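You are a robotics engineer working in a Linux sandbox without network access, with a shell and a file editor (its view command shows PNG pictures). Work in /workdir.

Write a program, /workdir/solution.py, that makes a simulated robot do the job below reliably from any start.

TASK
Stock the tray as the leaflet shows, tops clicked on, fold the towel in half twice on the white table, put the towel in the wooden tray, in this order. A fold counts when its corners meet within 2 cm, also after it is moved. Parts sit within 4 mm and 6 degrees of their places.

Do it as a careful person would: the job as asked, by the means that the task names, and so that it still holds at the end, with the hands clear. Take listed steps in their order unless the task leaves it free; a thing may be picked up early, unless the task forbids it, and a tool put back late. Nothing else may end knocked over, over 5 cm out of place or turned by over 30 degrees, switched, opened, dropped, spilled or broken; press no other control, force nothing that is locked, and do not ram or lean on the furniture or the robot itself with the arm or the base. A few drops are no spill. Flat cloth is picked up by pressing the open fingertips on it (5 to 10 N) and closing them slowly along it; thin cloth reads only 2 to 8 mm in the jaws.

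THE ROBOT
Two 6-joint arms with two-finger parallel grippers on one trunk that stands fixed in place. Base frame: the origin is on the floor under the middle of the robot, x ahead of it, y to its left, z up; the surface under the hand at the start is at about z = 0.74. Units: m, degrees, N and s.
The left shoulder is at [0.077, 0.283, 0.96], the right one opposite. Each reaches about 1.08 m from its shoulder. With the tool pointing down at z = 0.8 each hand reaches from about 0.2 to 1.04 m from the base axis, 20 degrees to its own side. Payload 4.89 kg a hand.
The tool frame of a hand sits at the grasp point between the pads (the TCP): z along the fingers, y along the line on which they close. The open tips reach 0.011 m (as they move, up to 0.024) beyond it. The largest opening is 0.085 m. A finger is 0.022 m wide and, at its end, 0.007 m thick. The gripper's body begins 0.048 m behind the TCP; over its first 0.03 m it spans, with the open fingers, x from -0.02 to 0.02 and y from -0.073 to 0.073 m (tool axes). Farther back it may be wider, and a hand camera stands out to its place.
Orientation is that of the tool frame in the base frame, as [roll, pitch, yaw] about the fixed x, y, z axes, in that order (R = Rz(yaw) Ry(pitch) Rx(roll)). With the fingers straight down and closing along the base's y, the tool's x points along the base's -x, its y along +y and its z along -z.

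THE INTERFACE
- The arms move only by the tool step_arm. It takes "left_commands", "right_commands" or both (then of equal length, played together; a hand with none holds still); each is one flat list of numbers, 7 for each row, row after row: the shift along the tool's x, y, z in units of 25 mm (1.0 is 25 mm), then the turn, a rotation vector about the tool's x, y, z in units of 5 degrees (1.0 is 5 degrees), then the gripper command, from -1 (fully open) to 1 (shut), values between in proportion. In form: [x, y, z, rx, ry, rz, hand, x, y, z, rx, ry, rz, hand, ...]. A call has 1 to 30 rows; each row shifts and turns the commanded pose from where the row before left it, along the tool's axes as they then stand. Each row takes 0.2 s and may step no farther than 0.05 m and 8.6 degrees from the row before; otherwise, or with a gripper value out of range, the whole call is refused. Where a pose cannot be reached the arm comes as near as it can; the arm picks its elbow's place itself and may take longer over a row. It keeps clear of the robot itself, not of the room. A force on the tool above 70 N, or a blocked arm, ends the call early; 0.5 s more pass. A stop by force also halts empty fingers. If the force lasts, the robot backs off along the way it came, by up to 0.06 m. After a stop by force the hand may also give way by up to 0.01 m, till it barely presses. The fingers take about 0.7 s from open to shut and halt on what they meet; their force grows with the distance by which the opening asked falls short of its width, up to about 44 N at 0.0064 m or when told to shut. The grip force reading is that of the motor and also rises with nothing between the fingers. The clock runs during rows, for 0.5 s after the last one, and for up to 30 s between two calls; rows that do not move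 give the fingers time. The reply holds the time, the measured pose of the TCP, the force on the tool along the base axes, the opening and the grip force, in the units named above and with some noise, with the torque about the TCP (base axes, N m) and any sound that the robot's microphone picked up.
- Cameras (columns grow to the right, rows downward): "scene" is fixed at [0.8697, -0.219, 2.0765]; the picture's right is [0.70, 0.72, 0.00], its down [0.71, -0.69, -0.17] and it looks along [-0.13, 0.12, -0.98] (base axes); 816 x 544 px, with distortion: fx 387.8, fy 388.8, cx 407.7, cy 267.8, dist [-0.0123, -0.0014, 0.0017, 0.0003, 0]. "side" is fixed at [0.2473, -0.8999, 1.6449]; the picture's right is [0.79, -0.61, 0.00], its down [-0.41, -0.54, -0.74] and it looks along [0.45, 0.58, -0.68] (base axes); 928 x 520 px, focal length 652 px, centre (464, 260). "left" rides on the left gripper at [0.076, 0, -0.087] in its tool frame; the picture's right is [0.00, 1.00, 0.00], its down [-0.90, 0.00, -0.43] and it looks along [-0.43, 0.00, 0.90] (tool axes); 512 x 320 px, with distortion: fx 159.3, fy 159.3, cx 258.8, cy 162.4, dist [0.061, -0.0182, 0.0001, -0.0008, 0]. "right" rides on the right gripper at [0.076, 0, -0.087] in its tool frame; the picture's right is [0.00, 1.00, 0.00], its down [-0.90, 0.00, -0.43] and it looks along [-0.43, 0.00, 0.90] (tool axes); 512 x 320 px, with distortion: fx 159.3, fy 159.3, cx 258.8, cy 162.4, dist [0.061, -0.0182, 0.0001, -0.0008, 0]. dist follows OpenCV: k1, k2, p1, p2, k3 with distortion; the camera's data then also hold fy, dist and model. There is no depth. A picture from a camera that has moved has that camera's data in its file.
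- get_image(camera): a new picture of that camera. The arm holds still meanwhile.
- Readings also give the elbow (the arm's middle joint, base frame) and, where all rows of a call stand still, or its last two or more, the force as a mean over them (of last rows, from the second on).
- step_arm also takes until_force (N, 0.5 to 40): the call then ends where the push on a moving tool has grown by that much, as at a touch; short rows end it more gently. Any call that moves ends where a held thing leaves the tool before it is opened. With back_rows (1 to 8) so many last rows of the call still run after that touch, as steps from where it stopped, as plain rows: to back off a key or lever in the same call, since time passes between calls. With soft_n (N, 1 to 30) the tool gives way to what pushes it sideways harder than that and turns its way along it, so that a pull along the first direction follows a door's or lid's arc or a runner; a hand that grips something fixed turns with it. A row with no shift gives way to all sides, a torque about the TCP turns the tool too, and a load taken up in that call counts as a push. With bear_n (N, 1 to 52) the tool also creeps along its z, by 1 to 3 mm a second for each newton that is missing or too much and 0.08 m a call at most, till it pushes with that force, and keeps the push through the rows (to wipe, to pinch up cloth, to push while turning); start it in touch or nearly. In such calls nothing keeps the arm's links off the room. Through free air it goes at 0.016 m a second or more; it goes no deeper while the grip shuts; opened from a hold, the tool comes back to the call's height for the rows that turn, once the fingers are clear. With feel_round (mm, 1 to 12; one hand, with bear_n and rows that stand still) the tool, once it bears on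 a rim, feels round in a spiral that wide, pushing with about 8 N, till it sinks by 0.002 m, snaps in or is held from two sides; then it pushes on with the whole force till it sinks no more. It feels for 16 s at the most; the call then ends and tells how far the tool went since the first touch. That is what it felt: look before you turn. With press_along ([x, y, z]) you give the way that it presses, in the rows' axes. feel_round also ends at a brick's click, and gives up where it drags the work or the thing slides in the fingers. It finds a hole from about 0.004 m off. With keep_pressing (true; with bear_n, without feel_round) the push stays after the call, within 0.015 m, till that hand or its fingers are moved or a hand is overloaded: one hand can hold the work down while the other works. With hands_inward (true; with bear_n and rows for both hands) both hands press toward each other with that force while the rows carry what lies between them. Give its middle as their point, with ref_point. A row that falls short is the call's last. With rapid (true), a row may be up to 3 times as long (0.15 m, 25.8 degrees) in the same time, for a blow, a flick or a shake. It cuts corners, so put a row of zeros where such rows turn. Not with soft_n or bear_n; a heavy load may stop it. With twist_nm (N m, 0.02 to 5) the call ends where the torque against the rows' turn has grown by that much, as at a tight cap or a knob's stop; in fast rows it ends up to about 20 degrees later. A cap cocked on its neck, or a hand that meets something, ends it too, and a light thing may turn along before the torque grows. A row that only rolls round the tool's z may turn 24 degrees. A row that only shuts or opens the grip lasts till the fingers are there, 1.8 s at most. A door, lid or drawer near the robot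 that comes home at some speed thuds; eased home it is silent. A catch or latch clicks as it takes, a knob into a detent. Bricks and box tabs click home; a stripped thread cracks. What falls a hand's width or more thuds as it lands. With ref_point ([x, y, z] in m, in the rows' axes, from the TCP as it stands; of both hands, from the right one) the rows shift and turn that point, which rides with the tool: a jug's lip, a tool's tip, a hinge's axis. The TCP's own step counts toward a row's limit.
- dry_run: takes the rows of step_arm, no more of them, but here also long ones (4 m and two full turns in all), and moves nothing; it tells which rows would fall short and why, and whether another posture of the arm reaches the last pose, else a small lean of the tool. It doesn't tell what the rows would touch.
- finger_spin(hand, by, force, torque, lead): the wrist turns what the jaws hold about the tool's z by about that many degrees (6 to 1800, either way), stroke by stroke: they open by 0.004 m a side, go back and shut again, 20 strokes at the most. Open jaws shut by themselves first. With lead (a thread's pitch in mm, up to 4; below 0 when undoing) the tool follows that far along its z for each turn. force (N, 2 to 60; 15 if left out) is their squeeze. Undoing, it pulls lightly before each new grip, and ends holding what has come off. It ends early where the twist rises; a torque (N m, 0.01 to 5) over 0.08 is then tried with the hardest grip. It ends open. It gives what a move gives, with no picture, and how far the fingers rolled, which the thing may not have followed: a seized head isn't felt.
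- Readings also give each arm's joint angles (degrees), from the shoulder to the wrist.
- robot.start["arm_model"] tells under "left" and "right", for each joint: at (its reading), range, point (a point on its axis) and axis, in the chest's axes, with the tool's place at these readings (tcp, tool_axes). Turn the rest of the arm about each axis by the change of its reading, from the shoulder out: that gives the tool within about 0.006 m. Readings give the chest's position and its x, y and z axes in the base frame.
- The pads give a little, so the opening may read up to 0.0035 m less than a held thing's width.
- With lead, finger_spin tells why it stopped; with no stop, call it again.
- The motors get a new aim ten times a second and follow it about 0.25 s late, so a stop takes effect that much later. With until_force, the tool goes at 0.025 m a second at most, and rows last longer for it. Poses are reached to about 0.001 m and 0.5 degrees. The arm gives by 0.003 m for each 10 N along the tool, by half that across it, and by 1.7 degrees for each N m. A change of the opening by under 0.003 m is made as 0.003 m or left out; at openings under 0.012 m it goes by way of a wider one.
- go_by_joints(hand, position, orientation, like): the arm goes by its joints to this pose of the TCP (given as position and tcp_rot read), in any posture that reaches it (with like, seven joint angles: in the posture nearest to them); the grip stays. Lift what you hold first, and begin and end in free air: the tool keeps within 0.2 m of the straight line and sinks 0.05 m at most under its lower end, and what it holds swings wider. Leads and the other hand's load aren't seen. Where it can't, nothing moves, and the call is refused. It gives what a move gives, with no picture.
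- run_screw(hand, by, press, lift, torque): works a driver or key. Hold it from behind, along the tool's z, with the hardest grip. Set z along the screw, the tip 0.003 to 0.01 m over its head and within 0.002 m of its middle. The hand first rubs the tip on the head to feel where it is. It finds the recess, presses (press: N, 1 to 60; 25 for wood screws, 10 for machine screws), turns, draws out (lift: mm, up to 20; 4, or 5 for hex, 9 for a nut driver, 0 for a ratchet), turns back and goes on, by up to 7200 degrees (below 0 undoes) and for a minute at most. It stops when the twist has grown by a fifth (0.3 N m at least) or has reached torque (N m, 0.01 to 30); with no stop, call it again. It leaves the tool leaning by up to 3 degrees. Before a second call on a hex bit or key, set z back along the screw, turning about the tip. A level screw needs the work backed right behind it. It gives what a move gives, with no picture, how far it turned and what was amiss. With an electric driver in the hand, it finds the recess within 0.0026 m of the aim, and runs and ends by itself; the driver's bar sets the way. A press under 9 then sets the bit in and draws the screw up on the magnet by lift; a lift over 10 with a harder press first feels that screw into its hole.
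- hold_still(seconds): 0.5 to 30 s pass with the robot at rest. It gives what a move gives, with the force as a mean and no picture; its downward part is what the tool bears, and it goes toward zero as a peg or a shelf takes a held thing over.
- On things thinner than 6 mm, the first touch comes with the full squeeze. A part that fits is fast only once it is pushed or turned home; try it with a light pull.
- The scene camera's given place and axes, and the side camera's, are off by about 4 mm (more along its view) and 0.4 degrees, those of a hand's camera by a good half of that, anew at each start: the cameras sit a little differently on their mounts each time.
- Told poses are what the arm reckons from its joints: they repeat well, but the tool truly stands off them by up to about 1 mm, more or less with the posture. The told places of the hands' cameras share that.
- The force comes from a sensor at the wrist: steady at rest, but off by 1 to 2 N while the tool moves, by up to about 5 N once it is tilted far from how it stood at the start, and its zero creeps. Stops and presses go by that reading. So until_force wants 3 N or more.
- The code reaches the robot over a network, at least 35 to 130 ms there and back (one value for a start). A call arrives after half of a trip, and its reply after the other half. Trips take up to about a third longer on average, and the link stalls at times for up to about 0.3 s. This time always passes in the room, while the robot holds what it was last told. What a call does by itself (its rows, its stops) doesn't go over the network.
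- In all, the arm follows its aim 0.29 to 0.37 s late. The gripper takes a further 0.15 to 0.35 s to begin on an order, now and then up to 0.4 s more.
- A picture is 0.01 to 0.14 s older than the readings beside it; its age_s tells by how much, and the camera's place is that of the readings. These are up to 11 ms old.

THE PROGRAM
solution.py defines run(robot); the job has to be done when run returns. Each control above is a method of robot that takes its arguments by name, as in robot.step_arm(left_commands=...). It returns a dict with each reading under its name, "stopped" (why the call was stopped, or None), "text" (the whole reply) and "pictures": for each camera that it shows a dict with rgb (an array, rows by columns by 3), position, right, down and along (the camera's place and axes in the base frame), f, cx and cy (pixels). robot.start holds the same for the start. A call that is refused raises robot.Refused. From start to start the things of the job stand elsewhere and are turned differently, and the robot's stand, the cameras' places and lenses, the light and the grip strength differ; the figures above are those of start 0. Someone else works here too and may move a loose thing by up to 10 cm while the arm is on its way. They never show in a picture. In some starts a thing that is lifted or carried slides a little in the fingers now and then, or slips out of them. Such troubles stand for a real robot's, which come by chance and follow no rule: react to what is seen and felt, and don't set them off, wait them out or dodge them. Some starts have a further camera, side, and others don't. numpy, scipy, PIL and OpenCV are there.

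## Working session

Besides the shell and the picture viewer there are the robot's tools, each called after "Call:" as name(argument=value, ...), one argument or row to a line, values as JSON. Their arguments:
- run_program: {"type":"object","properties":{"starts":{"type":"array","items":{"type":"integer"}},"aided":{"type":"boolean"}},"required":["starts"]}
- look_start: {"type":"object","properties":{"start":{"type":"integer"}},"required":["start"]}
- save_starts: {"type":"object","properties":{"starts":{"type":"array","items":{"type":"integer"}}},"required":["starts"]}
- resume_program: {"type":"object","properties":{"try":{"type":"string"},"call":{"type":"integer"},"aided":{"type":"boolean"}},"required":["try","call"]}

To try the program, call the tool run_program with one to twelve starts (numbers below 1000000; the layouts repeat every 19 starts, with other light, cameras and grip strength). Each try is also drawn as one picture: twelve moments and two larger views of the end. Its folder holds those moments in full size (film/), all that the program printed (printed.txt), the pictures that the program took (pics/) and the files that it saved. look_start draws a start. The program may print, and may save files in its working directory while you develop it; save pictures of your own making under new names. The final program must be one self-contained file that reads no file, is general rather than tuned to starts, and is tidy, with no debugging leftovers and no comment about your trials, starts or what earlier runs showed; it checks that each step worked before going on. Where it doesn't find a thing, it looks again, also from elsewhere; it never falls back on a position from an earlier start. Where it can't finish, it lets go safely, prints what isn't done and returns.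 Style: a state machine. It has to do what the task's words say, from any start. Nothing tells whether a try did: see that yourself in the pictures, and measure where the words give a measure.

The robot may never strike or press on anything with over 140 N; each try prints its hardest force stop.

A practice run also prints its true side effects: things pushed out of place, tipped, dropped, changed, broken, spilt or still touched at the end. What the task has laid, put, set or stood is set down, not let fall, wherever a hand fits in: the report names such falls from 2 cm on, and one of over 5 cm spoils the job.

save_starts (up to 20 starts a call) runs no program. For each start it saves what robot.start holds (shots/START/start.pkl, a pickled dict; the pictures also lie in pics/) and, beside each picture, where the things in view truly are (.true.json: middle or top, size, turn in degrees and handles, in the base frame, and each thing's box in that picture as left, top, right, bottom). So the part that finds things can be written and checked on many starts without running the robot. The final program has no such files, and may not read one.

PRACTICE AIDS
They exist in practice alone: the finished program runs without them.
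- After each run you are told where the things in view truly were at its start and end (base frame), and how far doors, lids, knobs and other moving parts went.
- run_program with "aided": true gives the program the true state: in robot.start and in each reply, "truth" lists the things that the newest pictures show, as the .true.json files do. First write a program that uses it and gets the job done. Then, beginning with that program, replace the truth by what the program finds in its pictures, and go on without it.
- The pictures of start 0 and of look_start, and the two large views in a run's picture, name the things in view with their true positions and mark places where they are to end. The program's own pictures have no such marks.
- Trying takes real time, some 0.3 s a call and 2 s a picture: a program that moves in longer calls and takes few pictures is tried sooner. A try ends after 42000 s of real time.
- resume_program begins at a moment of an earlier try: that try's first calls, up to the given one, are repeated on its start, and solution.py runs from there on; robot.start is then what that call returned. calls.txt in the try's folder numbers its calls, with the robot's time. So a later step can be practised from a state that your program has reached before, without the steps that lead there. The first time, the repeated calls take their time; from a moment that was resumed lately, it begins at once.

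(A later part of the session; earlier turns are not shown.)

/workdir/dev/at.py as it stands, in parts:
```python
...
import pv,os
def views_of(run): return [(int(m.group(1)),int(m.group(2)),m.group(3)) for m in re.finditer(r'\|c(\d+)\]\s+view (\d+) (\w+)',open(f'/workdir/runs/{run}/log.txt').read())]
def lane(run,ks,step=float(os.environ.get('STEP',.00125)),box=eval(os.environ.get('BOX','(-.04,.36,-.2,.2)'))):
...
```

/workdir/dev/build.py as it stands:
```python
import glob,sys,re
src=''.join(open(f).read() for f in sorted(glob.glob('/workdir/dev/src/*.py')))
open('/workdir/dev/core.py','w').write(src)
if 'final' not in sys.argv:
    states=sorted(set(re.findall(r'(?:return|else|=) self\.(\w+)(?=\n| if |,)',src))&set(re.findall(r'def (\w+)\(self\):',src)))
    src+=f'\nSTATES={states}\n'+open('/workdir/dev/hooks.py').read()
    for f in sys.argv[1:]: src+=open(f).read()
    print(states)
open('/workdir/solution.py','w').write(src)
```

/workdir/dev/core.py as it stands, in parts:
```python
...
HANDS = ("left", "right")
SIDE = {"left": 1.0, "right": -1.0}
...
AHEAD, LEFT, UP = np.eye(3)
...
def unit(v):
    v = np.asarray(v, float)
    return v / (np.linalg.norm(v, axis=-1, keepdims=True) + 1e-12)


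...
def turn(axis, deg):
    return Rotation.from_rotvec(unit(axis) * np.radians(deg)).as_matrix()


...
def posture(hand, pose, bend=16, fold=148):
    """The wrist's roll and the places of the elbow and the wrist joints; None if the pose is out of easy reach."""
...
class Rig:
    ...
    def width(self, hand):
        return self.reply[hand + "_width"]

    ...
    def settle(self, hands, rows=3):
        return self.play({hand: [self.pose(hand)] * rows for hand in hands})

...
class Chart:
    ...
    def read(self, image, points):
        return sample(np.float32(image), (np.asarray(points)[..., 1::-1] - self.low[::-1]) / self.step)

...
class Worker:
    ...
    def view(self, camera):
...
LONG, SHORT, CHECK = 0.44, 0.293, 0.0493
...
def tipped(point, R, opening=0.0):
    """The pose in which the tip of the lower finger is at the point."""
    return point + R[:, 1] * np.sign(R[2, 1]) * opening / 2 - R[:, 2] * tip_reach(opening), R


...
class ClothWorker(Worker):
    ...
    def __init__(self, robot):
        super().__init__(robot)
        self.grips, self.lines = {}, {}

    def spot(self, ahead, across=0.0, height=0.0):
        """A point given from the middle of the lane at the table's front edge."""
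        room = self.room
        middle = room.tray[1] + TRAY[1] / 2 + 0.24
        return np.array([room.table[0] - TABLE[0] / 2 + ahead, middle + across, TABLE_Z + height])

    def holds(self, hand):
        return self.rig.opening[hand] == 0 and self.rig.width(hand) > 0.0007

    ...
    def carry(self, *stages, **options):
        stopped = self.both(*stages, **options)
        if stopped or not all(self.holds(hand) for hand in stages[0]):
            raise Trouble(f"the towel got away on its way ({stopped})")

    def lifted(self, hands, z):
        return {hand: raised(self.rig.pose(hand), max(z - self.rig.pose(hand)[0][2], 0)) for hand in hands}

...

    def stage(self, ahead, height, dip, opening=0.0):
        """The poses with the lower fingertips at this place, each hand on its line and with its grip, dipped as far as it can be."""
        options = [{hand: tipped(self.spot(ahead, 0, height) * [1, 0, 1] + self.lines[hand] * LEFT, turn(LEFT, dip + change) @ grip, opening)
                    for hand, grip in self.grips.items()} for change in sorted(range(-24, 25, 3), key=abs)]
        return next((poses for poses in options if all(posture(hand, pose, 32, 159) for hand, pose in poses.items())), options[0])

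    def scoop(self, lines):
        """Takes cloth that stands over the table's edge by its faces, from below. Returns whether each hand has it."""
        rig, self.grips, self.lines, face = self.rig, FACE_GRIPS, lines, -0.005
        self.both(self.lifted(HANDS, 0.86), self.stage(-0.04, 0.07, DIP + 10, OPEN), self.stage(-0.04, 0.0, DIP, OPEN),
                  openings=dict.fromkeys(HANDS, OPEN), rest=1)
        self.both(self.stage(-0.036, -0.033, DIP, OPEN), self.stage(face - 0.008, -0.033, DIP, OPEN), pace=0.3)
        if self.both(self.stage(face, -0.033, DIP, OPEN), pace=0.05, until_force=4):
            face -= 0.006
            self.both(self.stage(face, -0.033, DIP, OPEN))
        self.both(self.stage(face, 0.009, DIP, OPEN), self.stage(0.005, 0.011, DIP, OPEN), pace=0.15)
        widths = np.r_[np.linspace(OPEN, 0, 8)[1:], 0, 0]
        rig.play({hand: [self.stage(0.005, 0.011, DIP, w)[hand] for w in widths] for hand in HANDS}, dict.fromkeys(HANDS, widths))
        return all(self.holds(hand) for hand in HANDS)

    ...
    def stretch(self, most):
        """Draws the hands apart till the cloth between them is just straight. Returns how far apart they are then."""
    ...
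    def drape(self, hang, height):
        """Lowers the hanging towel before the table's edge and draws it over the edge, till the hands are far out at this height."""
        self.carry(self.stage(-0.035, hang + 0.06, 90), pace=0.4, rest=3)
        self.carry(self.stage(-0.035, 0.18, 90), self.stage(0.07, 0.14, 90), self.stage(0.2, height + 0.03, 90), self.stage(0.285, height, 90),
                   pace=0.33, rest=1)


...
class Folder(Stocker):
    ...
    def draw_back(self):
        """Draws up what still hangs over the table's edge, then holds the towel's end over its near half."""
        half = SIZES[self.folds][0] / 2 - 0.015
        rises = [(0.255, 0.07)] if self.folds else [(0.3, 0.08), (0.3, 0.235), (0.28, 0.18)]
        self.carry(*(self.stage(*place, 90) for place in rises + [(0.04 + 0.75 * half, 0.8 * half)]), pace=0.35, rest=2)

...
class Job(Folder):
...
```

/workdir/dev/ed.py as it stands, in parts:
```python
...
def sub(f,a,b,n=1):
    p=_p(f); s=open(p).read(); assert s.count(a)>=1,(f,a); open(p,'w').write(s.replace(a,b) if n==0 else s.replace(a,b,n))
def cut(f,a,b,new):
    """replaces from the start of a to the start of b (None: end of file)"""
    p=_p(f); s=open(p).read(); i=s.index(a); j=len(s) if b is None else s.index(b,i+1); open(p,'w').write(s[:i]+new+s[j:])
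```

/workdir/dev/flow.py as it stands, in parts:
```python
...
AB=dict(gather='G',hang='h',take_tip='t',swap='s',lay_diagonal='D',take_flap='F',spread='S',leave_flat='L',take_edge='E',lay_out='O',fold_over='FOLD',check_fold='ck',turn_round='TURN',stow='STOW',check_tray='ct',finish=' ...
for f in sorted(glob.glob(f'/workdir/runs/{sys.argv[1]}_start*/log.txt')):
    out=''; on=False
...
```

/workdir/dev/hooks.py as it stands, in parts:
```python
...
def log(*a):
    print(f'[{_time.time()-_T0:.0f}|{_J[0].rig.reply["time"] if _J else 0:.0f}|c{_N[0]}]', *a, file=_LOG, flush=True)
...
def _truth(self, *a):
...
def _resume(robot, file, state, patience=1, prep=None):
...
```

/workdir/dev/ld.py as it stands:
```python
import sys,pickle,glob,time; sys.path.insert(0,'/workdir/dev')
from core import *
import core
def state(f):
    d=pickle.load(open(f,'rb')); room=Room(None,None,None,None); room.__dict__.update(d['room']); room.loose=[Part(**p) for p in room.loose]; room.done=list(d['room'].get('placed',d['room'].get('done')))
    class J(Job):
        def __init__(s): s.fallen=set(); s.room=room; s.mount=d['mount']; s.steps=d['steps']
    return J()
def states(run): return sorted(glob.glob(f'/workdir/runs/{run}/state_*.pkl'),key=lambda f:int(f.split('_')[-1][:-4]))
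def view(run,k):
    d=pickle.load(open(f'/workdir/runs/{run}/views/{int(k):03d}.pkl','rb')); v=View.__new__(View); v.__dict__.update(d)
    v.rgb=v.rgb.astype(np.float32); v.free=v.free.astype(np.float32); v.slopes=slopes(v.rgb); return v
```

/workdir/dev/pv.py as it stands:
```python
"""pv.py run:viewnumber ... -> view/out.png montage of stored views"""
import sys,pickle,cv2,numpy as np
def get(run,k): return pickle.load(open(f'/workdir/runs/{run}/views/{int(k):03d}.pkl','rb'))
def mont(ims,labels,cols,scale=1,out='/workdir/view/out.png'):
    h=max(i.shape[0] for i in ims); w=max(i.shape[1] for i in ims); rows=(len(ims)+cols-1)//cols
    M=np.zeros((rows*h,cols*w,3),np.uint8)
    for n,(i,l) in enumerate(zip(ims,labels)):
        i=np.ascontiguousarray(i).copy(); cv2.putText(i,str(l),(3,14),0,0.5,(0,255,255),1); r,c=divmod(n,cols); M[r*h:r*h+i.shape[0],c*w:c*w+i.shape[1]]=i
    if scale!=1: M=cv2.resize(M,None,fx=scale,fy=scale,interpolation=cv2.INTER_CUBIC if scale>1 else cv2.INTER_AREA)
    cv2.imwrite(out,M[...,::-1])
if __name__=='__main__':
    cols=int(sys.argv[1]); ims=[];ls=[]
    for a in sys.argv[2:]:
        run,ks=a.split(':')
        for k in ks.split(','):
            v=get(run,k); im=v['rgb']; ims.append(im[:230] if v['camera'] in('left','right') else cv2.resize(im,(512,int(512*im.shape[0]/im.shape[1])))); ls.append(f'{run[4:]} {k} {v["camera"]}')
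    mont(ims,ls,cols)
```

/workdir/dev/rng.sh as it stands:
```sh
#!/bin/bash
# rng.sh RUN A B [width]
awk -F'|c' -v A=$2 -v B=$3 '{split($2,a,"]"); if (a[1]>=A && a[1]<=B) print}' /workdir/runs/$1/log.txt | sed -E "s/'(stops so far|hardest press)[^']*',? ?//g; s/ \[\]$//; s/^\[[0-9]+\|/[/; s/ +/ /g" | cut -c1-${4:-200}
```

View /workdir/view/out.png

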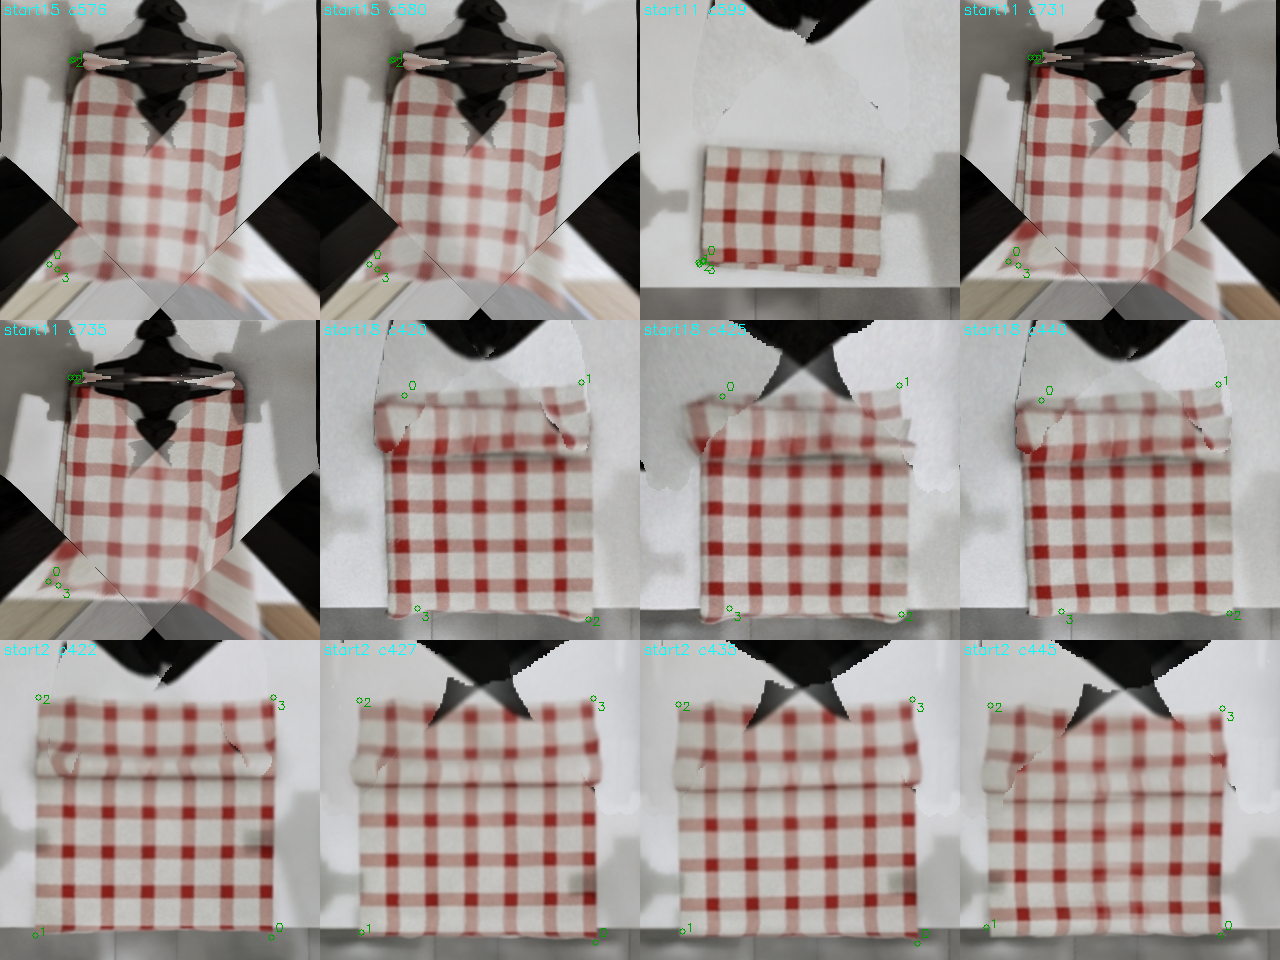

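```bash
cd /workdir && dev/rng.sh 017_start15 584 592 230 | grep -v "view " | grep -v step_arm; dev/rng.sh 017_start2 405 454 230 | grep -v "view "; BOX="(-.04,.2,-.16,.16)" STEP=.00075 python dev/at.py 3 top 017_start15:586 017_start11:590,599,741 017_start2:620,414
```

```text
[1226|c584] flattened 45.0 [851, 140, 744] near [843, 123, 744] c2 err [33, 14, -29]
[1226|c584] beyond [30, 23]
[1226|c585] flattened -45.0 [838, -81, 744] near [843, -88, 744] c1 err [19, -205, -37]
[1226|c585] beyond [21, -24]
[1230|c588] stacked 135 [562, 157, 744] [30, 61] flaw 43.4 c3 err [-5, 8, 0]
[1230|c588] stacked 225 [534, -73, 744] [22, 60] flaw 60.6 c3 err [-33, -222, 0]
[1230|c588] TROUBLE in fold_over the towel's near edge does not lie as it should
[1230|c588] TROUBLE in fold_over the towel's near edge does not lie as it should
[1230|c588] STATE regroup
[1233|c590] STATE hang
[1239|c592] TRUE [[230,92,578],[188,61,836],[191,59,829],[221,67,571]] L:c2[12, -1, -24]
[1239|c592] STATE take_tip
[873|c405] TRUE [[251,-157,1],[260,135,2],[-1,143,19],[-1,-140,19]] L:c2[16, 0, -15] R:c3[11, 0, -14]
[873|c405] STATE lay_out
[873|c406] step_arm 21 L [484.9, 148.6, 1243.8] F[-0.3, -0.2, 0.1] w2.1 R [485.7, -113.8, 1243.8] F[0.4, 0.5, -0.8] w1.6 
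[878|c407] step_arm 6 {'until_force': 3} L [485.3, 154.5, 1244.2] F[-0.8, -1.8, 0.0] w2.1 R [485.8, -119.0, 1244.0] F[0.4, 1.6, -1.1] w1.6 
[880|c408] step_arm 1 L [485.2, 152.7, 1244.0] F[-0.6, -0.4, 0.3] w2.1 R [485.5, -117.0, 1244.0] F[0.0, 0.7, -0.9] w1.6 
[881|c408] stretch 257
[881|c409] step_arm 5 L [450.7, 152.6, 1244.3] F[-0.4, -0.1, 0.2] w2.1 R [450.9, -116.9, 1244.3] F[0.6, 1.0, -0.7] w1.6 
[882|c410] step_arm 30 L [597.1, 153.0, 873.8] F[-1.4, -0.5, 0.5] w2.1 R [597.7, -118.5, 873.7] F[0.0, 0.6, -0.7] w1.6 
[889|c411] step_arm 14 L [771.5, 153.1, 777.4] F[-1.5, -1.5, 0.8] w2.1 R [771.6, -119.6, 778.1] F[0.0, 1.5, -0.3] w1.6 
[893|c412] TRUE [[-13,-144,-136],[-2,147,-133],[286,150,24],[286,-145,23]] L:c2[17, 0, -16] R:c3[12, 1, -13]
[893|c412] STATE fold_over
[893|c413] flattened 45.0 [788, 164, 741] near [797, 162, 741] c2 err [17, -3, -23]
[893|c413] beyond [17, 19]
[893|c414] flattened -45.0 [787, -129, 741] near [797, -128, 741] c3 err [16, -1, -23]
[893|c414] beyond [15, -16]
[893|c415] step_arm 24 L [678.8, 152.1, 927.7] F[0.1, -1.0, 0.7] w2.1 R [678.4, -117.0, 927.5] F[0.7, 0.8, -0.5] w1.6 
[899|c417] corner 135 [482, 137, 741] (0.039, 0.015) flaw 142 c1 err [7, -34, 32]
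[899|c417] corner 225 [514, -123, 741] (0.015, 0.0075) flaw 0 c0 err [42, 1, 35]
[899|c418] TRUE [[-13,-141,-34],[-10,154,-31],[194,149,174],[192,-142,173]] L:c2[17, 0, -15] R:c3[11, 1, -13]
[899|c418] STATE leave_flat
[899|c419] step_arm 12 L [759.7, 152.7, 775.8] F[-1.0, -0.2, 0.7] w2.1 R [760.6, -117.1, 775.8] F[-0.5, 0.5, -0.3] w1.6 
[902|c420] step_arm 4 L [744.6, 152.4, 777.2] F[0.3, 0.4, 0.6] w29.7 R [745.4, -116.7, 777.2] F[-0.1, 0.3, -0.9] w29.7 
[904|c421] step_arm 3 L [769.7, 152.5, 802.0] F[-0.8, -0.3, -0.1] w29.7 R [770.9, -116.7, 802.1] F[0.0, 0.3, -0.9] w29.7 
[905|c422] TRUE [[-13,-141,-34],[-10,154,-31],[287,150,2],[287,-143,2]]
[905|c422] STATE take_edge
[905|c423] step_arm 14 L [591.9, 187.4, 939.8] F[-0.6, -0.3, 0.5] w29.7 R [591.6, -152.7, 940.5] F[0.8, 0.8, -0.3] w29.7 
[909|c425] corner 135 [480, 169, 741] (0.0305, 0.0075) flaw 105 c1 err [5, -2, 32]
[909|c425] corner 225 [479, -123, 741] (0.0075, 0.015) flaw 78 c0 err [7, 1, 35]
[909|c426] step_arm 5 L [534.7, 138.6, 778.1] F[-1.1, -0.5, 0.3] w0.0 R [533.4, -93.1, 777.9] F[0.3, 0.9, -0.3] w0.0 
[911|c427] step_arm 8 {'until_force': 3} L [535.6, 139.0, 765.8] F[-1.5, -0.4, 2.3] w0.0 R [534.3, -93.3, 766.0] F[0.4, 0.7, -0.7] w0.0 
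[913|c428] step_arm 5 {'bear_n': 4} L [535.2, 138.6, 765.6] F[-1.2, -0.1, 5.7] w0.0 R [534.7, -92.8, 765.3] F[-0.6, 0.0, 4.3] w0.0 
[915|c429] step_arm 3 {'bear_n': 4} L [524.2, 133.3, 765.8] F[-0.4, 0.6, 1.3] w0.0 R [525.6, -98.3, 765.1] F[1.7, 1.8, 5.7] w0.0 
[916|c430] step_arm 6 L [544.9, 187.4, 939.3] F[-1.3, -0.7, 0.5] w0.0 R [544.8, -153.2, 937.8] F[0.5, 1.2, -1.1] w0.0 
[918|c433] step_arm 5 L [530.4, 132.5, 777.5] F[-0.9, -0.4, 0.9] w0.0 R [524.2, -99.3, 777.0] F[0.2, 0.6, -0.4] w0.0 
[920|c434] step_arm 8 {'until_force': 3} L [530.9, 132.6, 765.7] F[-0.6, -0.9, 2.5] w0.0 R [525.8, -99.8, 765.4] F[0.4, 1.0, 1.0] w0.0 
[922|c435] step_arm 5 {'bear_n': 4} L [530.9, 132.6, 765.5] F[-0.9, -0.9, 3.9] w0.0 R [525.5, -99.0, 765.3] F[0.8, 0.0, 4.6] w0.0 
[924|c436] step_arm 2 {'bear_n': 4} L [524.8, 133.1, 765.5] F[0.3, -0.9, 3.2] w0.0 R [524.5, -99.0, 765.5] F[1.3, 0.2, 4.0] w0.0 
[925|c437] step_arm 6 L [545.3, 187.7, 938.3] F[-1.0, 0.0, 0.7] w0.0 R [545.1, -152.6, 938.6] F[0.3, 1.0, -0.9] w0.0 
[927|c440] step_arm 5 L [528.4, 104.1, 777.7] F[-1.0, -0.2, 0.7] w0.0 R [525.8, -101.3, 776.7] F[0.1, 0.5, -0.2] w0.0 
[929|c441] step_arm 8 {'until_force': 3} L [528.9, 103.9, 765.9] F[-1.2, -0.4, 1.5] w0.0 R [526.2, -100.9, 765.4] F[0.1, 0.5, 0.7] w0.0 
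[931|c442] step_arm 5 {'bear_n': 4} L [528.8, 103.8, 765.7] F[-0.9, -0.5, 3.5] w0.0 R [526.2, -100.6, 765.2] F[-0.6, 0.3, 4.7] w0.0 
[932|c443] step_arm 4 {'bear_n': 4} L [525.2, 130.7, 765.3] F[-0.7, -7.8, 10.8] w0.0 R [525.1, -98.2, 765.3] F[-0.2, 4.8, 4.2] w0.0 
[934|c444] step_arm 6 L [544.3, 187.5, 936.4] F[-1.2, -0.5, 0.2] w0.0 R [545.1, -153.0, 938.5] F[0.3, 0.9, -0.4] w0.0 
[936|c447] step_arm 5 L [536.1, 116.7, 777.8] F[-0.9, -1.0, 1.0] w0.0 R [532.0, -79.0, 777.8] F[0.0, 0.4, -0.3] w0.0 
[938|c448] step_arm 8 {'until_force': 3} L [535.9, 117.4, 765.6] F[-0.6, -0.5, 1.5] w0.0 R [532.6, -79.4, 765.5] F[0.1, 0.5, 0.4] w0.0 
[940|c449] step_arm 5 {'bear_n': 4} L [535.9, 117.3, 765.5] F[-0.9, -0.2, 3.5] w0.0 R [532.9, -78.9, 765.3] F[0.1, -0.6, 4.0] w0.0 
[942|c450] step_arm 3 {'bear_n': 4} L [525.4, 131.0, 765.4] F[0.7, -5.8, 7.5] w0.0 R [525.8, -96.1, 765.3] F[1.5, 7.3, 10.4] w0.0 
[943|c451] step_arm 6 L [545.7, 187.9, 937.2] F[-0.9, -0.7, 0.8] w0.0 R [544.5, -153.7, 935.9] F[0.4, 1.0, -0.9] w0.0 
[945|c453] TROUBLE in take_edge the towel does not slide to the table's edge
[945|c453] TROUBLE in take_edge the towel does not slide to the table's edge
[945|c453] STATE regroup
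[945|c454] step_arm 1 L [545.9, 187.7, 949.4] F[-0.7, -0.4, 0.4] w0.0 R [544.4, -153.8, 949.9] F[0.6, 0.7, -1.0] w0.0 
[946|c454] STATE gather
```

View /workdir/view/out.png

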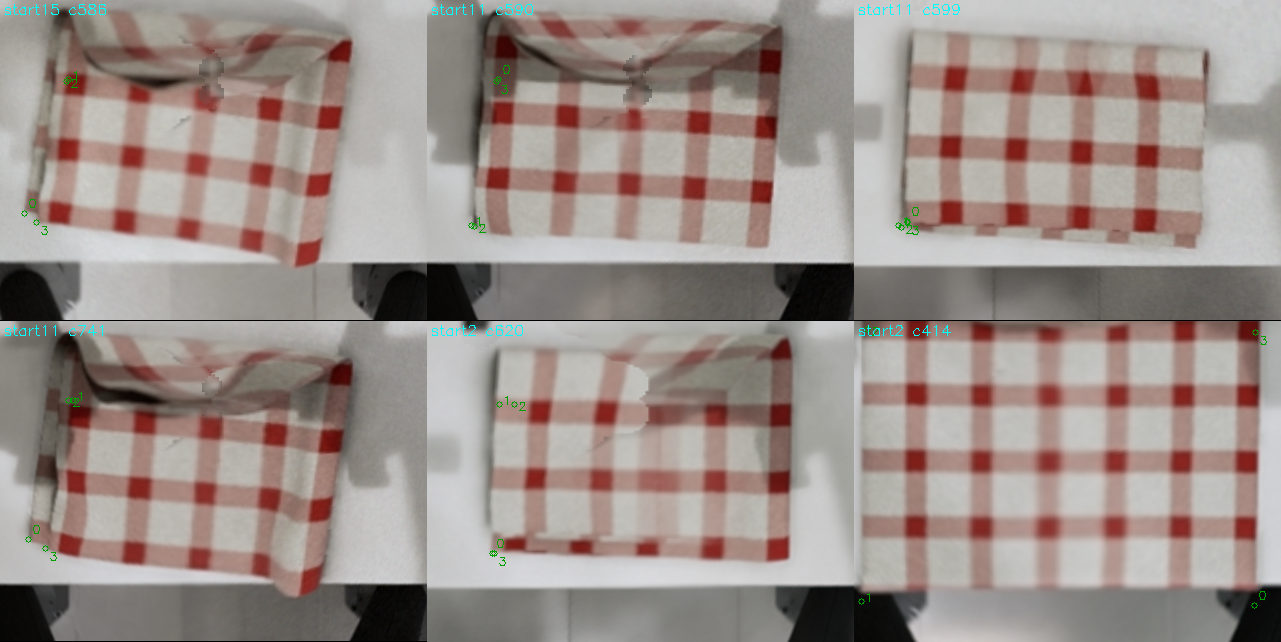

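```bash
cd /workdir && cat > dev/lo.py <<'E'
"""lo.py RUN: lay_out -> what followed"""
import sys,re,glob
for f in sorted(glob.glob(f'/workdir/runs/{sys.argv[1]}_start*/log.txt')):
    L=open(f).read().split('\n'); name=f.split('/')[-2][4:]
    for i,l in enumerate(L):
        if 'STATE lay_out' in l:
            c=re.search(r'\|c(\d+)',l).group(1); print(name,'c'+c,'before',L[i-1].split('TRUE')[-1])
            n=0
            for m in L[i+1:i+60]:
                if re.search('stretch|TRUE|corner |stacked|STATE|TROUBLE',m):
                    t=re.sub(r'^\[\d+\|\d+\|c\d+\]\s*','',m)
                    if t.startswith('STATE'):
                        n+=1
                        if 'fold_over' not in t: break
                        continue
                    print('     ',t[:130])
E
python dev/lo.py 017 | grep -v TROUBLE | head -150
```

```text
start11 c540 before  [[-10,-140,28],[-4,116,22],[152,131,5],[176,-95,22]] L:c1[-12, 0, -12] R:c0[13, 0, -27]
      stretch 276
      TRUE [[286,-156,37],[286,134,28],[-5,117,-130],[9,-162,-108]] L:c1[-12, 0, -12] R:c0[12, 0, -27]
      corner 135 [511, 91, 741] (0.039, 0.015) flaw 0 c2 err [-2, -1, 0]
      corner 225 [524, -195, 741] (0.015, 0.0075) flaw 0 c3 err [1, -2, -1]
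      TRUE [[43,-167,7],[26,122,2],[28,121,1],[44,-167,1]]
start11 c580 before  [[-12,103,32],[268,120,2],[269,117,1],[-10,104,28]] L:c3[7, 0, -25] R:c0[-193, -1, 25]
      stretch 189
      TRUE [[284,107,39],[29,126,3],[28,124,9],[283,108,36]] L:c3[6, -1, -26] R:c0[-202, 0, 27]
      stacked 135 [509, 94, 744] [16, 42] flaw 0.2 c1 err [-6, -3, 1]
      stacked 225 [500, -130, 744] [44, 60] flaw 0.0 c2 err [-14, -225, -5]
      TRUE [[33,119,11],[30,126,2],[28,124,3],[32,119,6]]
start11 c691 before  [[-4,137,21],[-5,-141,24],[124,-122,22],[185,128,16]] L:c0[10, 0, -17] R:c1[11, -1, -20]
      stretch 257
      TRUE [[284,142,25],[283,-144,28],[-12,-150,-138],[-6,137,-136]] L:c0[13, 0, -18] R:c1[12, 0, -20]
      corner 135 [474, 109, 741] (0.0075, 0.015) flaw 0 c3 err [-1, 0, 0]
      corner 225 [474, -178, 741] (0.015, 0.039) flaw 3 c2 err [0, 0, -4]
      TRUE [[-17,140,1],[-15,-153,4],[-11,-149,1],[-10,140,1]]
start11 c731 before  [[272,118,1],[-12,102,34],[-5,106,24],[272,112,1]] L:c2[14, 0, -20] R:c1[-192, -2, 22]
      stretch 182
      TRUE [[32,138,7],[286,106,40],[286,110,29],[26,125,3]] L:c2[14, 0, -20] R:c1[-195, -3, 24]
      stacked 135 [505, 107, 744] [33, 59] flaw 66.0 c3 err [-8, 11, 1]
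      stacked 225 [477, -120, 744] [25, 55] flaw 121.2 c3 err [-36, -216, 1]
start11 c906 before  [[-4,-137,21],[5,116,9],[44,100,16],[244,-103,1]] L:c1[13, 0, -2] R:c0[18, 0, -19]
      stretch 256
      TRUE [[192,-158,175],[194,134,164],[54,173,1],[29,-116,3]] L:c1[13, 0, -4] R:c0[20, 1, -18]
start11 c934 before  [[250,-154,18],[232,127,10],[-4,139,21],[1,-141,15]] L:c2[16, 1, -18] R:c3[9, 0, -8]
      stretch 264
      TRUE [[-6,-152,-137],[1,145,-130],[284,143,24],[284,-149,19]] L:c2[17, 0, -18] R:c3[9, 0, -9]
      corner 135 [506, 122, 741] (0.039, 0.0305) flaw 0 c1 err [0, -5, 0]
      corner 225 [501, -167, 741] (0.0305, 0.0075) flaw 0 c0 err [0, 4, 0]
      TRUE [[17,-142,1],[20,156,1],[18,154,2],[16,-139,3]]
start11 c974 before  [[-6,108,24],[279,109,1],[278,109,3],[-5,106,23]] L:c3[11, 1, -19] R:c3[-192, 1, 36]
      stretch 188
      TRUE [[285,114,30],[11,95,10],[14,98,4],[286,111,27]] L:c3[11, 1, -18] R:c3[-199, -1, 39]
      stacked 135 [502, 72, 744] [34, 40] flaw 0.0 c2 err [0, 1, 0]
      stacked 225 [507, -151, 744] [43, 40] flaw 0.0 c1 err [8, -219, -6]
      TRUE [[14,96,6],[13,99,4],[17,100,3],[23,94,9]]
start15 c536 before  [[-5,140,21],[-12,-143,29],[187,-141,28],[165,127,7]] L:c0[12, 0, -18] R:c1[12, 0, -29]
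      stretch 259
      TRUE [[286,147,29],[286,-148,37],[0,-166,-114],[-7,122,-131]] L:c0[13, 0, -19] R:c1[12, 0, -28]
      corner 135 [527, 141, 741] (0.0075, 0.015) flaw 0 c3 err [-3, -4, 2]
      corner 225 [545, -143, 741] (0.015, 0.039) flaw 0 c2 err [1, 0, 0]
      TRUE [[-8,130,1],[10,-165,15],[7,-162,1],[-6,128,0]]
start15 c576 before  [[272,119,2],[-13,106,34],[-8,108,27],[272,117,1]] L:c2[13, 0, -24] R:c1[-195, -2, 21]
      stretch 182
      TRUE [[28,137,1],[284,107,41],[283,109,33],[21,127,7]] L:c2[12, 0, -24] R:c1[-198, -2, 24]
      stacked 135 [562, 157, 744] [30, 61] flaw 43.4 c3 err [-5, 8, 0]
      stacked 225 [534, -73, 744] [22, 60] flaw 60.6 c3 err [-33, -222, 0]
start15 c904 before  [[152,-117,5],[210,112,31],[-8,145,24],[-11,-137,31]] L:c2[15, 0, -23] R:c3[6, 0, -28]
      stretch 260
      TRUE [[-2,-167,-111],[-21,115,-135],[283,151,29],[286,-140,38]] L:c2[15, 0, -23] R:c3[6, 0, -28]
      corner 135 [562, 153, 741] (0.039, 0.0305) flaw 0 c1 err [0, -2, 0]
      corner 225 [569, -133, 741] (0.0305, 0.0075) flaw 0 c0 err [1, 1, 0]
      TRUE [[34,-151,1],[27,138,1],[26,141,6],[34,-152,3]]
start18 c408 before  [[5,83,18],[0,-122,17],[257,-130,15],[239,112,42]] L:c0[-28, 5, 1] R:c1[11, 0, -12]
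      stretch 231
      TRUE [[202,88,163],[193,-129,171],[-16,-137,-29],[-2,77,-35]] L:c0[-27, 9, 6] R:c1[12, 0, -11]
start18 c805 before  [[149,-186,10],[88,-8,8],[-15,16,7],[-12,-88,32]] L:c2[-63, -18, 6] R:c3[7, 0, -30]
      stretch 160
      TRUE [[46,-124,1],[27,57,1],[193,20,170],[194,-92,192]] L:c2[-63, -1, 11] R:c3[7, 0, -30]
start18 c840 before  [[-8,-100,27],[-11,72,29],[211,28,33],[215,-83,19]] L:c1[-10, -1, -22] R:c0[13, 0, -26]
      stretch 168
      TRUE [[193,-106,186],[193,76,187],[55,32,3],[48,-109,2]] L:c1[-11, 0, -23] R:c0[12, 0, -27]
start18 c875 before  [[234,-79,5],[199,99,19],[-17,23,8],[-4,-104,22]] L:c2[-52, -19, 1] R:c3[15, 0, -19]
      stretch 173
      TRUE [[20,-87,1],[24,58,1],[192,24,168],[194,-112,179]] L:c2[-57, -1, 11] R:c3[15, 0, -19]
start18 c903 before  [[-9,-105,27],[-12,36,11],[241,24,1],[240,-117,1]] L:c1[-44, -12, -1] R:c0[12, 0, -24]
      stretch 172
      TRUE [[194,-110,185],[177,40,173],[38,29,3],[41,-119,1]] L:c1[-41, -17, 1] R:c0[12, 1, -25]
start18 c931 before  [[239,-103,6],[225,44,14],[-16,38,25],[-11,-101,30]] L:c2[-52, -8, -11] R:c3[5, 0, -27]
      stretch 184
      TRUE [[55,-113,1],[54,35,1],[200,40,185],[195,-106,190]] L:c2[-54, 6, -8] R:c3[5, 0, -28]
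start18 c959 before  [[-4,-105,22],[-13,40,7],[214,47,12],[223,-98,1]] L:c1[-42, -17, 2] R:c0[14, 0, -18]
      stretch 173
      TRUE [[193,-109,179],[175,45,168],[36,55,6],[28,-90,1]] L:c1[-38, -19, 4] R:c0[15, 1, -18]
start2 c377 before  [[0,-126,17],[-16,157,20],[117,136,40],[172,-135,4]] L:c1[45, -11, -34] R:c0[17, 0, -14]
      stretch 218
      TRUE [[194,-132,172],[180,159,182],[30,189,1],[13,-100,1]] L:c1[45, -14, -31] R:c0[19, 1, -14]
start2 c405 before  [[251,-157,1],[260,135,2],[-1,143,19],[-1,-140,19]] L:c2[16, 0, -15] R:c3[11, 0, -14]
      stretch 257
      TRUE [[-13,-144,-136],[-2,147,-133],[286,150,24],[286,-145,23]] L:c2[17, 0, -16] R:c3[12, 1, -13]
      corner 135 [482, 137, 741] (0.039, 0.015) flaw 142 c1 err [7, -34, 32]
      corner 225 [514, -123, 741] (0.015, 0.0075) flaw 0 c0 err [42, 1, 35]
      TRUE [[-13,-141,-34],[-10,154,-31],[194,149,174],[192,-142,173]] L:c2[17, 0, -15] R:c3[11, 1, -13]
start2 c569 before  [[-8,135,26],[-5,-146,23],[157,-116,4],[267,136,13]] L:c0[10, -1, -24] R:c1[16, 0, -20]
      stretch 253
      TRUE [[285,138,35],[284,-148,28],[3,-121,-132],[-10,163,-118]] L:c0[11, -1, -25] R:c1[15, 0, -20]
      corner 135 [518, 169, 741] (0.0075, 0.015) flaw 0 c3 err [0, -3, 0]
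      corner 225 [506, -113, 741] (0.015, 0.039) flaw 0 c2 err [1, 3, 0]
      TRUE [[37,160,2],[13,-131,3],[25,-132,1],[39,156,1]]
start2 c609 before  [[274,107,1],[-9,104,29],[-10,94,28],[268,113,1]] L:c2[0, -1, -24] R:c2[-179, 1, 24]
      stretch 177
      TRUE [[26,110,1],[286,105,36],[285,94,37],[26,109,3]] L:c2[-1, -1, -25] R:c2[-181, 0, 24]
      stacked 135 [510, 126, 744] [17, 59] flaw 0.0 c3 err [-1, 0, 1]
      stacked 225 [505, -97, 744] [60, 57] flaw 0.0 c3 err [-6, -223, 1]
      TRUE [[27,111,1],[41,111,6],[36,104,4],[27,110,3]]
start9 c579 before  [[-10,-133,28],[-13,139,32],[153,124,13],[131,-117,13]] L:c1[6, 0, -31] R:c0[4, 0, -24]
      stretch 263
      TRUE [[285,-142,37],[283,147,38],[0,140,-117],[-9,-150,-118]] L:c1[7, 0, -30] R:c0[4, 1, -25]
      corner 135 [593, 161, 741] (0.039, 0.015) flaw 5 c2 err [-1, -1, 0]
      corner 225 [590, -127, 741] (0.015, 0.0075) flaw 0 c3 err [1, 1, -1]
      TRUE [[60,-145,5],[58,144,1],[64,145,1],[56,-145,2]]
start9 c619 before  [[-8,104,26],[274,111,1],[275,106,1],[-7,108,24]] L:c0[8, 0, -22] R:c0[-193, 2, 32]
      stretch 186
      TRUE [[285,107,32],[25,114,3],[23,108,4],[284,111,32]] L:c0[9, 1, -21] R:c0[-199, -1, 35]
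      stacked 135 [557, 129, 744] [20, 41] flaw 0.2 c1 err [-3, -2, 1]
      stacked 225 [553, -94, 744] [42, 57] flaw 0.0 c2 err [-5, -219, 0]
      TRUE [[30,110,7],[24,114,2],[23,107,3],[29,113,6]]
```

```bash
cd /workdir && for a in "15 590 740" "17 443 590" "4 479 640"; do set -- $a; echo "== $1"; dev/rng.sh 017_start$1 $2 $3 230 | grep -E "lowest_end|TRUE|TROUBLE|stretch" | awk '/TRUE/{t=$0; next} {print t; print $0}' | cut -c1-170; done
```

```text
== 15
[1239|c592] TRUE [[230,92,578],[188,61,836],[191,59,829],[221,67,571]] L:c2[12, -1, -24]
[1245|c599] lowest_end ([780, -6, 1268], 302, 'c3 err [22, -85, -43]') [74, 50, 32]
[1270|c607] TRUE [[263,19,655],[249,147,505],[262,133,498],[253,22,657]] R:c3[112, -61, 54]
[1276|c614] lowest_end ([772, 133, 1254], 267, 'c1 err [-8, -20, 11]') [53, 85, 96]
[1311|c622] TRUE [[230,91,630],[195,62,813],[201,58,799],[212,85,646]] L:c1[25, 2, -15]
[1318|c629] lowest_end ([814, 28, 1348], 221, 'c0 err [49, -81, -22]') [86, 89, 96]
[1344|c637] TRUE [[210,41,653],[250,158,535],[249,140,514],[244,63,659]] R:c3[106, -21, 64]
[1350|c644] lowest_end ([776, 142, 1267], 254, 'c2 err [-13, -6, 14]') [39, 94, 48]
[1382|c652] TRUE [[233,79,620],[215,55,815],[192,63,808],[189,42,650]] L:c1[15, 0, 3]
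[1388|c659] lowest_end ([767, 36, 1328], 242, 'c0 err [0, -60, -33]') [19, 37, 63]
[1406|c667] TRUE [[214,89,624],[283,102,537],[264,108,552],[264,79,673]] R:c3[84, -15, 83]
[1412|c674] lowest_end ([805, 137, 1296], 225, 'c2 err [6, 12, 4]') [94, 62, 42]
[1439|c682] TRUE [[223,79,621],[207,70,797],[199,59,815],[246,59,620]] L:c2[21, 0, -10]
[1445|c689] lowest_end ([767, 52, 1324], 246, 'c3 err [-12, -23, -36]') [34, 49, 69]
[1468|c697] TRUE [[217,49,593],[266,143,530],[248,135,567],[252,94,692]] R:c3[67, 4, 71]
[1474|c704] lowest_end ([802, 159, 1289], 231, 'c1 err [-1, 6, 21]') [76, 78, 65]
[1500|c712] TRUE [[217,60,619],[196,73,804],[190,61,847],[195,37,616]] L:c2[-4, 0, -32]
[1506|c719] lowest_end ([790, 23, 1306], 264, 'c3 err [58, -30, -49]') [51, 35, 21]
[1531|c727] TRUE [[224,114,599],[305,61,510],[289,76,553],[231,72,704]] R:c3[67, -5, 40]
[1531|c727] TROUBLE in take_tip no corner of the towel could be taken
[1531|c727] TRUE [[224,114,599],[305,61,510],[289,76,553],[231,72,704]] R:c3[67, -5, 40]
[1531|c727] TROUBLE in take_tip no corner of the towel could be taken
[1533|c730] TRUE [[221,115,600],[303,62,511],[286,77,553],[230,73,705]] R:c3[67, -5, 40]
[1539|c737] lowest_end ([831, 92, 1272], 250, 'c2 err [10, -2, -21]') [89, 88, 60]
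== 17
[971|c443] TRUE [[156,-81,1],[316,-135,76],[216,-43,1],[199,-41,6]] L:c3[18, -1, -3] R:c1[-34, -6, -42]
[982|c446] stretch 318
[971|c443] TRUE [[156,-81,1],[316,-135,76],[216,-43,1],[199,-41,6]] L:c3[18, -1, -3] R:c1[-34, -6, -42]
[982|c446] TROUBLE in spread the hands do not hold a short edge of the towel
[971|c443] TRUE [[156,-81,1],[316,-135,76],[216,-43,1],[199,-41,6]] L:c3[18, -1, -3] R:c1[-34, -6, -42]
[982|c446] TROUBLE in spread the hands do not hold a short edge of the towel
[989|c450] TRUE [[442,67,491],[413,16,454],[357,37,764],[357,57,815]] L:c3[16, -1, -3]
[996|c457] lowest_end ([754, 78, 1206], 362, 'c1 err [-43, 7, 11]') [52, 87, 83]
[1023|c465] TRUE [[300,32,660],[372,70,748],[289,50,442],[199,96,421]] R:c1[35, -5, 12]
[1029|c472] lowest_end ([760, 101, 1181], 344, 'c2 err [57, -56, 5]') [36, 33, 33]
[1064|c480] TRUE [[418,82,513],[387,92,443],[323,51,703],[345,62,842]] L:c3[-1, 0, -27]
[1070|c487] lowest_end ([734, 157, 1196], 373, 'c1 err [-34, 5, 13]') [69, 45, 76]
[1094|c495] TRUE [[427,61,770],[382,54,761],[431,89,429],[285,90,381]] R:c1[22, -24, 9]
[1100|c502] lowest_end ([674, 160, 1125], 399, 'c3 err [6, -1, 3]') [88, 44, 99]
[1126|c510] TRUE [[318,-16,479],[250,-54,406],[371,77,597],[330,63,824]] L:c3[21, 0, -30]
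[1132|c517] lowest_end ([801, 98, 1222], 346, 'c0 err [20, 42, 3]') [83, 31, 18]
[1158|c525] TRUE [[375,74,776],[361,54,736],[373,65,615],[440,143,478]] R:c0[7, -2, 10]
[1164|c532] lowest_end ([820, 200, 1225], 301, 'c3 err [-1, 4, 9]') [57, 43, 20]
[1180|c540] TRUE [[320,-64,523],[248,-22,417],[380,72,618],[339,63,814]] L:c3[26, 2, -19]
[1186|c547] lowest_end ([751, 157, 1188], 380, 'c0 err [-3, 68, -63]') [25, 32, 37]
[1219|c555] TRUE [[407,57,739],[365,34,761],[360,61,536],[400,118,433]] R:c1[27, -33, -14]
[1225|c562] lowest_end ([776, 191, 1179], 346, 'c3 err [0, 2, 7]') [3, 37, 51]
[1243|c570] TRUE [[316,-51,525],[246,-19,417],[389,62,611],[335,64,816]] L:c3[26, 1, -23]
[1250|c577] lowest_end ([740, 146, 1180], 388, 'c0 err [38, 43, -75]') [24, 40, 41]
[1278|c585] TRUE [[409,50,720],[355,46,740],[422,80,427],[358,123,384]] R:c1[48, -17, -13]
[1278|c585] TROUBLE in take_tip no corner of the towel could be taken
[1278|c585] TRUE [[409,50,720],[355,46,740],[422,80,427],[358,123,384]] R:c1[48, -17, -13]
[1278|c585] TROUBLE in take_tip no corner of the towel could be taken
== 4
[1049|c491] TRUE [[368,39,696],[378,35,733],[347,22,536],[363,37,528]] L:c1[53, -5, 97]
[1055|c498] lowest_end ([794, 108, 1284], 281, 'c3 err [-2, 3, 16]') [72, 62, 45]
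[1075|c506] TRUE [[256,53,444],[267,32,456],[279,50,770],[291,55,756]] R:c3[34, -1, -25]
[1081|c513] lowest_end ([744, 203, 1169], 355, 'c0 err [58, 82, -15]') [70, 120, 122]
[1108|c521] TRUE [[224,34,892],[256,29,825],[271,19,463],[263,-7,470]] L:c1[27, -39, -48]
[1114|c528] lowest_end ([702, 92, 1214], 353, 'c2 err [4, 3, 11]') [61, 76, 129]
[1133|c536] TRUE [[247,52,449],[250,49,436],[290,57,762],[282,52,772]] R:c2[30, 1, -25]
[1139|c543] lowest_end ([758, 185, 1164], 362, 'c1 err [75, 68, -12]') [44, 83, 133]
[1165|c551] TRUE [[228,31,885],[268,27,839],[233,-3,473],[260,-7,462]] L:c1[10, -40, -43]
[1171|c558] lowest_end ([708, 64, 1205], 363, 'c3 err [5, 6, 4]') [83, 45, 130]
[1188|c566] TRUE [[252,52,452],[267,57,415],[276,45,786],[291,55,770]] R:c3[22, -1, -28]
[1194|c573] lowest_end ([746, 184, 1155], 370, 'c1 err [43, 64, -1]') [63, 107, 85]
[1221|c581] TRUE [[242,16,890],[293,48,850],[218,-15,498],[301,38,458]] L:c1[-10, -12, -30]
[1227|c588] lowest_end ([747, 107, 1205], 362, 'c3 err [9, 8, 7]') [27, 48, 84]
[1258|c596] TRUE [[244,72,444],[279,76,396],[211,89,814],[287,58,767]] R:c3[24, 3, -29]
[1264|c603] lowest_end ([761, 163, 1160], 365, 'c1 err [42, 15, 25]') [11, 27, 78]
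[1282|c611] TRUE [[256,37,880],[245,68,824],[269,-66,518],[297,25,447]] L:c1[38, -3, -65]
[1288|c618] lowest_end ([743, 87, 1197], 371, 'c3 err [5, 8, 9]') [57, 49, 60]
[1304|c626] TRUE [[260,27,442],[327,41,373],[254,143,780],[290,56,765]] R:c3[26, 0, -28]
[1304|c626] TROUBLE in take_tip no corner of the towel could be taken
[1304|c626] TRUE [[260,27,442],[327,41,373],[254,143,780],[290,56,765]] R:c3[26, 0, -28]
[1304|c626] TROUBLE in take_tip no corner of the towel could be taken
```

```bash
cd /workdir && python dev/le.py runs/017_start* 2>/dev/null | tail -5; cat dev/le.py; grep -h "lowest_end" runs/017_start*/log.txt | sed -E 's/.*\], ([0-9]+), .*/\1/' | sort -n | awk '{b=int($1/20)*20; c[b]++} END{for(k in c) print k, c[k]}' | sort -n
```

```text
"""le.py runs -> re-computes the logged lowest_end calls; prints the change"""
import sys,re; sys.path.insert(0,'/workdir/dev')
from ld import *
for run in sys.argv[1:]:
    ks=[]; out=[]
    for l in open(f'/workdir/runs/{run}/log.txt'):
        m=re.search(r'view (\d+) (left|right)',l)
        if m: ks.append(int(m.group(1)))
        m=re.search(r'lowest_end \(\[(\d+), (-?\d+), (\d+)\]',l)
        if m and len(out)<8:
            vs=[view(run,k) for k in ks[-3:]]; p,R=vs[0].poses[OTHER[vs[0].camera]]
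            e,w=lowest_end(vs,p+R[:,2]*tip_reach(0))
            out.append('None' if e is None else str(np.round(e*1000-np.array(m.groups(),float)).astype(int).tolist()).replace(' ',''))
    print(run,*out)
120 1
140 1
180 2
200 4
220 8
240 11
260 6
280 8
300 7
320 3
340 13
360 19
380 14
400 19
420 19
440 8
460 1
```

```bash
cd /workdir && cp -r dev/src dev/src_old6 && python - <<'E'
import sys; sys.path.insert(0,'dev')
from ed import *
sub('g_clothworker', 'self.grips, self.lines = {}, {}', 'self.grips, self.lines, self.lag = {}, {}, {}')
cut('g_clothworker', '    def stage(', '    def scoop(', '''    def stage(self, ahead, height, dip, opening=0.0):
        """The poses with the lower fingertips at this place, each hand on its line, with its grip and its lag along the cloth,
        dipped as far as it can be."""
        back = -unit([max(ahead, 0), 0, height])
        points = {hand: self.spot(ahead, 0, height) * [1, 0, 1] + self.lines[hand] * LEFT + self.lag.get(hand, 0) * back for hand in HANDS}
        options = [{hand: tipped(points[hand], turn(LEFT, dip + change) @ grip, opening) for hand, grip in self.grips.items()}
                   for change in sorted(range(-24, 25, 3), key=abs)]
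        return next((poses for poses in options if all(posture(hand, pose, 32, 159) for hand, pose in poses.items())), options[0])

''')
sub('g_clothworker', 'self.rig.width(hand) > 0.0007', 'self.rig.width(hand) > 0.0003')
E
cat dev/ed.py; cat > dev/r.py <<'E'
def _exp(self):
    self.lines = {hand: self.spot(0, 0.08 * SIDE[hand])[1] for hand in HANDS}
    self.carry(self.lifted(HANDS, 0.92), self.stage(0.1, LONG + 0.09, 90), pace=0.5, rest=1)
    tipper = 'left'
    for lag in (0.0, 0.04, 0.08, 0.12, 0.08):
        self.lines = {hand: y - 0.025 * SIDE[hand] for hand, y in self.lines.items()} if lag else self.lines
        self.carry(self.stage(0.1, LONG + 0.09, 90), pace=0.3)
        self.lag = {tipper: lag}
        self.carry(self.stage(0.1, LONG + 0.09, 90), pace=0.3, rest=1)
        self.stretch(SHORT + 0.03)
        self.rig.settle(HANDS, 6)
        log('LAG', lag); _truth(self); self.view('side'); self.view('left'); self.view('right')
    self.drape(LONG - 0.02, 0.03)
    _truth(self); self.view('side'); self.view('left'); self.view('right')
    self.draw_back()
    _truth(self); self.view('side'); self.view('left'); self.view('right')
Job.exp = _exp
def run(robot): _resume(robot, '017_start11/state_352.pkl', 'exp', 0, lambda j: setattr(Job, 'give_up', lambda s: None))
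E
python dev/build.py dev/r.py && ls runs/017_start11/state_352.pkl
```

```text
def _p(f): return '/workdir/dev/src/'+(f if f.endswith('.py') else f+'.py')
def sub(f,a,b,n=1):
    p=_p(f); s=open(p).read(); assert s.count(a)>=1,(f,a); open(p,'w').write(s.replace(a,b) if n==0 else s.replace(a,b,n))
def cut(f,a,b,new):
    """replaces from the start of a to the start of b (None: end of file)"""
    p=_p(f); s=open(p).read(); i=s.index(a); j=len(s) if b is None else s.index(b,i+1); open(p,'w').write(s[:i]+new+s[j:])
['calibrate', 'check', 'check_fold', 'check_tray', 'choose', 'drag', 'fetch', 'finish', 'fit', 'fold_over', 'gather', 'hand_over', 'hang', 'lay_diagonal', 'lay_out', 'leave_flat', 'make_room', 'overview', 'pick', 'recover', 'regroup', 'spread', 'stocked', 'stow', 'survey', 'swap', 'take_edge', 'take_flap', 'take_tip', 'turn_over', 'turn_round', 'uncover']
runs/017_start11/state_352.pkl
```

Call:
resume_program(
  try="017_start11",
  call=352,
  aided=true,
)

```text
start 11: the program ran to its end; ended at 813 s after 58 calls; force stops 0; side effects: class towel is still touched; picture: runs/018_start11/film.png
truly, at the start (base frame, m): oil cruet middle [0.589, -0.002, 0.791], turned 178.0 degrees; vinegar cruet middle [0.716, 0.213, 0.791], turned 112.0 degrees; salt shaker middle [0.601, 0.193, 0.77], turned -156.0 degrees; pepper shaker middle [0.978, 0.245, 0.77], turned -63.0 degrees; pourer middle [0.583, 0.411, 0.75], turned 151.0 degrees; pourer middle [0.882, 0.254, 0.75], turned 8.0 degrees; shaker top middle [0.803, 0.297, 0.748], turned -170.0 degrees; shaker top middle [0.72, 0.305, 0.748], turned -45.0 degrees; towel middle [0.731, -0.011, 0.762], its own corners [[0.664, -0.118, 0.741], [0.763, -0.12, 0.748], [0.828,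 0.11, 0.77], [0.638, 0.068, 0.743]], 25% lying open; white table top [0.834, -0.12, 0.74], turned -90.0 degrees; wooden tray top [0.635, -0.415, 0.746], turned -90.0 degrees; wooden tray middle [0.669, -0.415, 0.753], turned -90.0 degrees; pourer holder middle [0.584, 0.295, 0.75], turned -90.0 degrees
truly, at the end (base frame, m): oil cruet middle [0.774, -0.313, 0.797], turned -168.0 degrees; vinegar cruet middle [0.773, -0.379, 0.797], turned 127.0 degrees; salt shaker middle [0.773, -0.446, 0.776], turned -136.0 degrees; pepper shaker middle [0.773, -0.512, 0.776], turned -46.0 degrees; pourer middle [0.773, -0.379, 0.862], turned -170.0 degrees; pourer middle [0.774, -0.313, 0.862], turned 171.0 degrees; shaker top middle [0.773, -0.446, 0.807], turned -148.0 degrees; shaker top middle [0.773, -0.512, 0.807], turned -36.0 degrees; towel middle [0.641, -0.056, 0.782], its own corners [[0.604, 0.098, 0.878], [0.664, -0.117, 0.895], [0.514, -0.213, 0.745], [0.516, 0.08, 0.748]], 47% lying open; white table top [0.834, -0.12, 0.74], turned -90.0 degrees; wooden tray top [0.637, -0.41, 0.746], turned -91.0 degrees; pourer holder middle [0.584, 0.295, 0.75], turned -90.0 degrees; wooden tray middle [0.671, -0.41, 0.753], turned -91.0 degrees; leaflet middle [0.987, -0.413, 0.873], turned -102.0 degrees
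```

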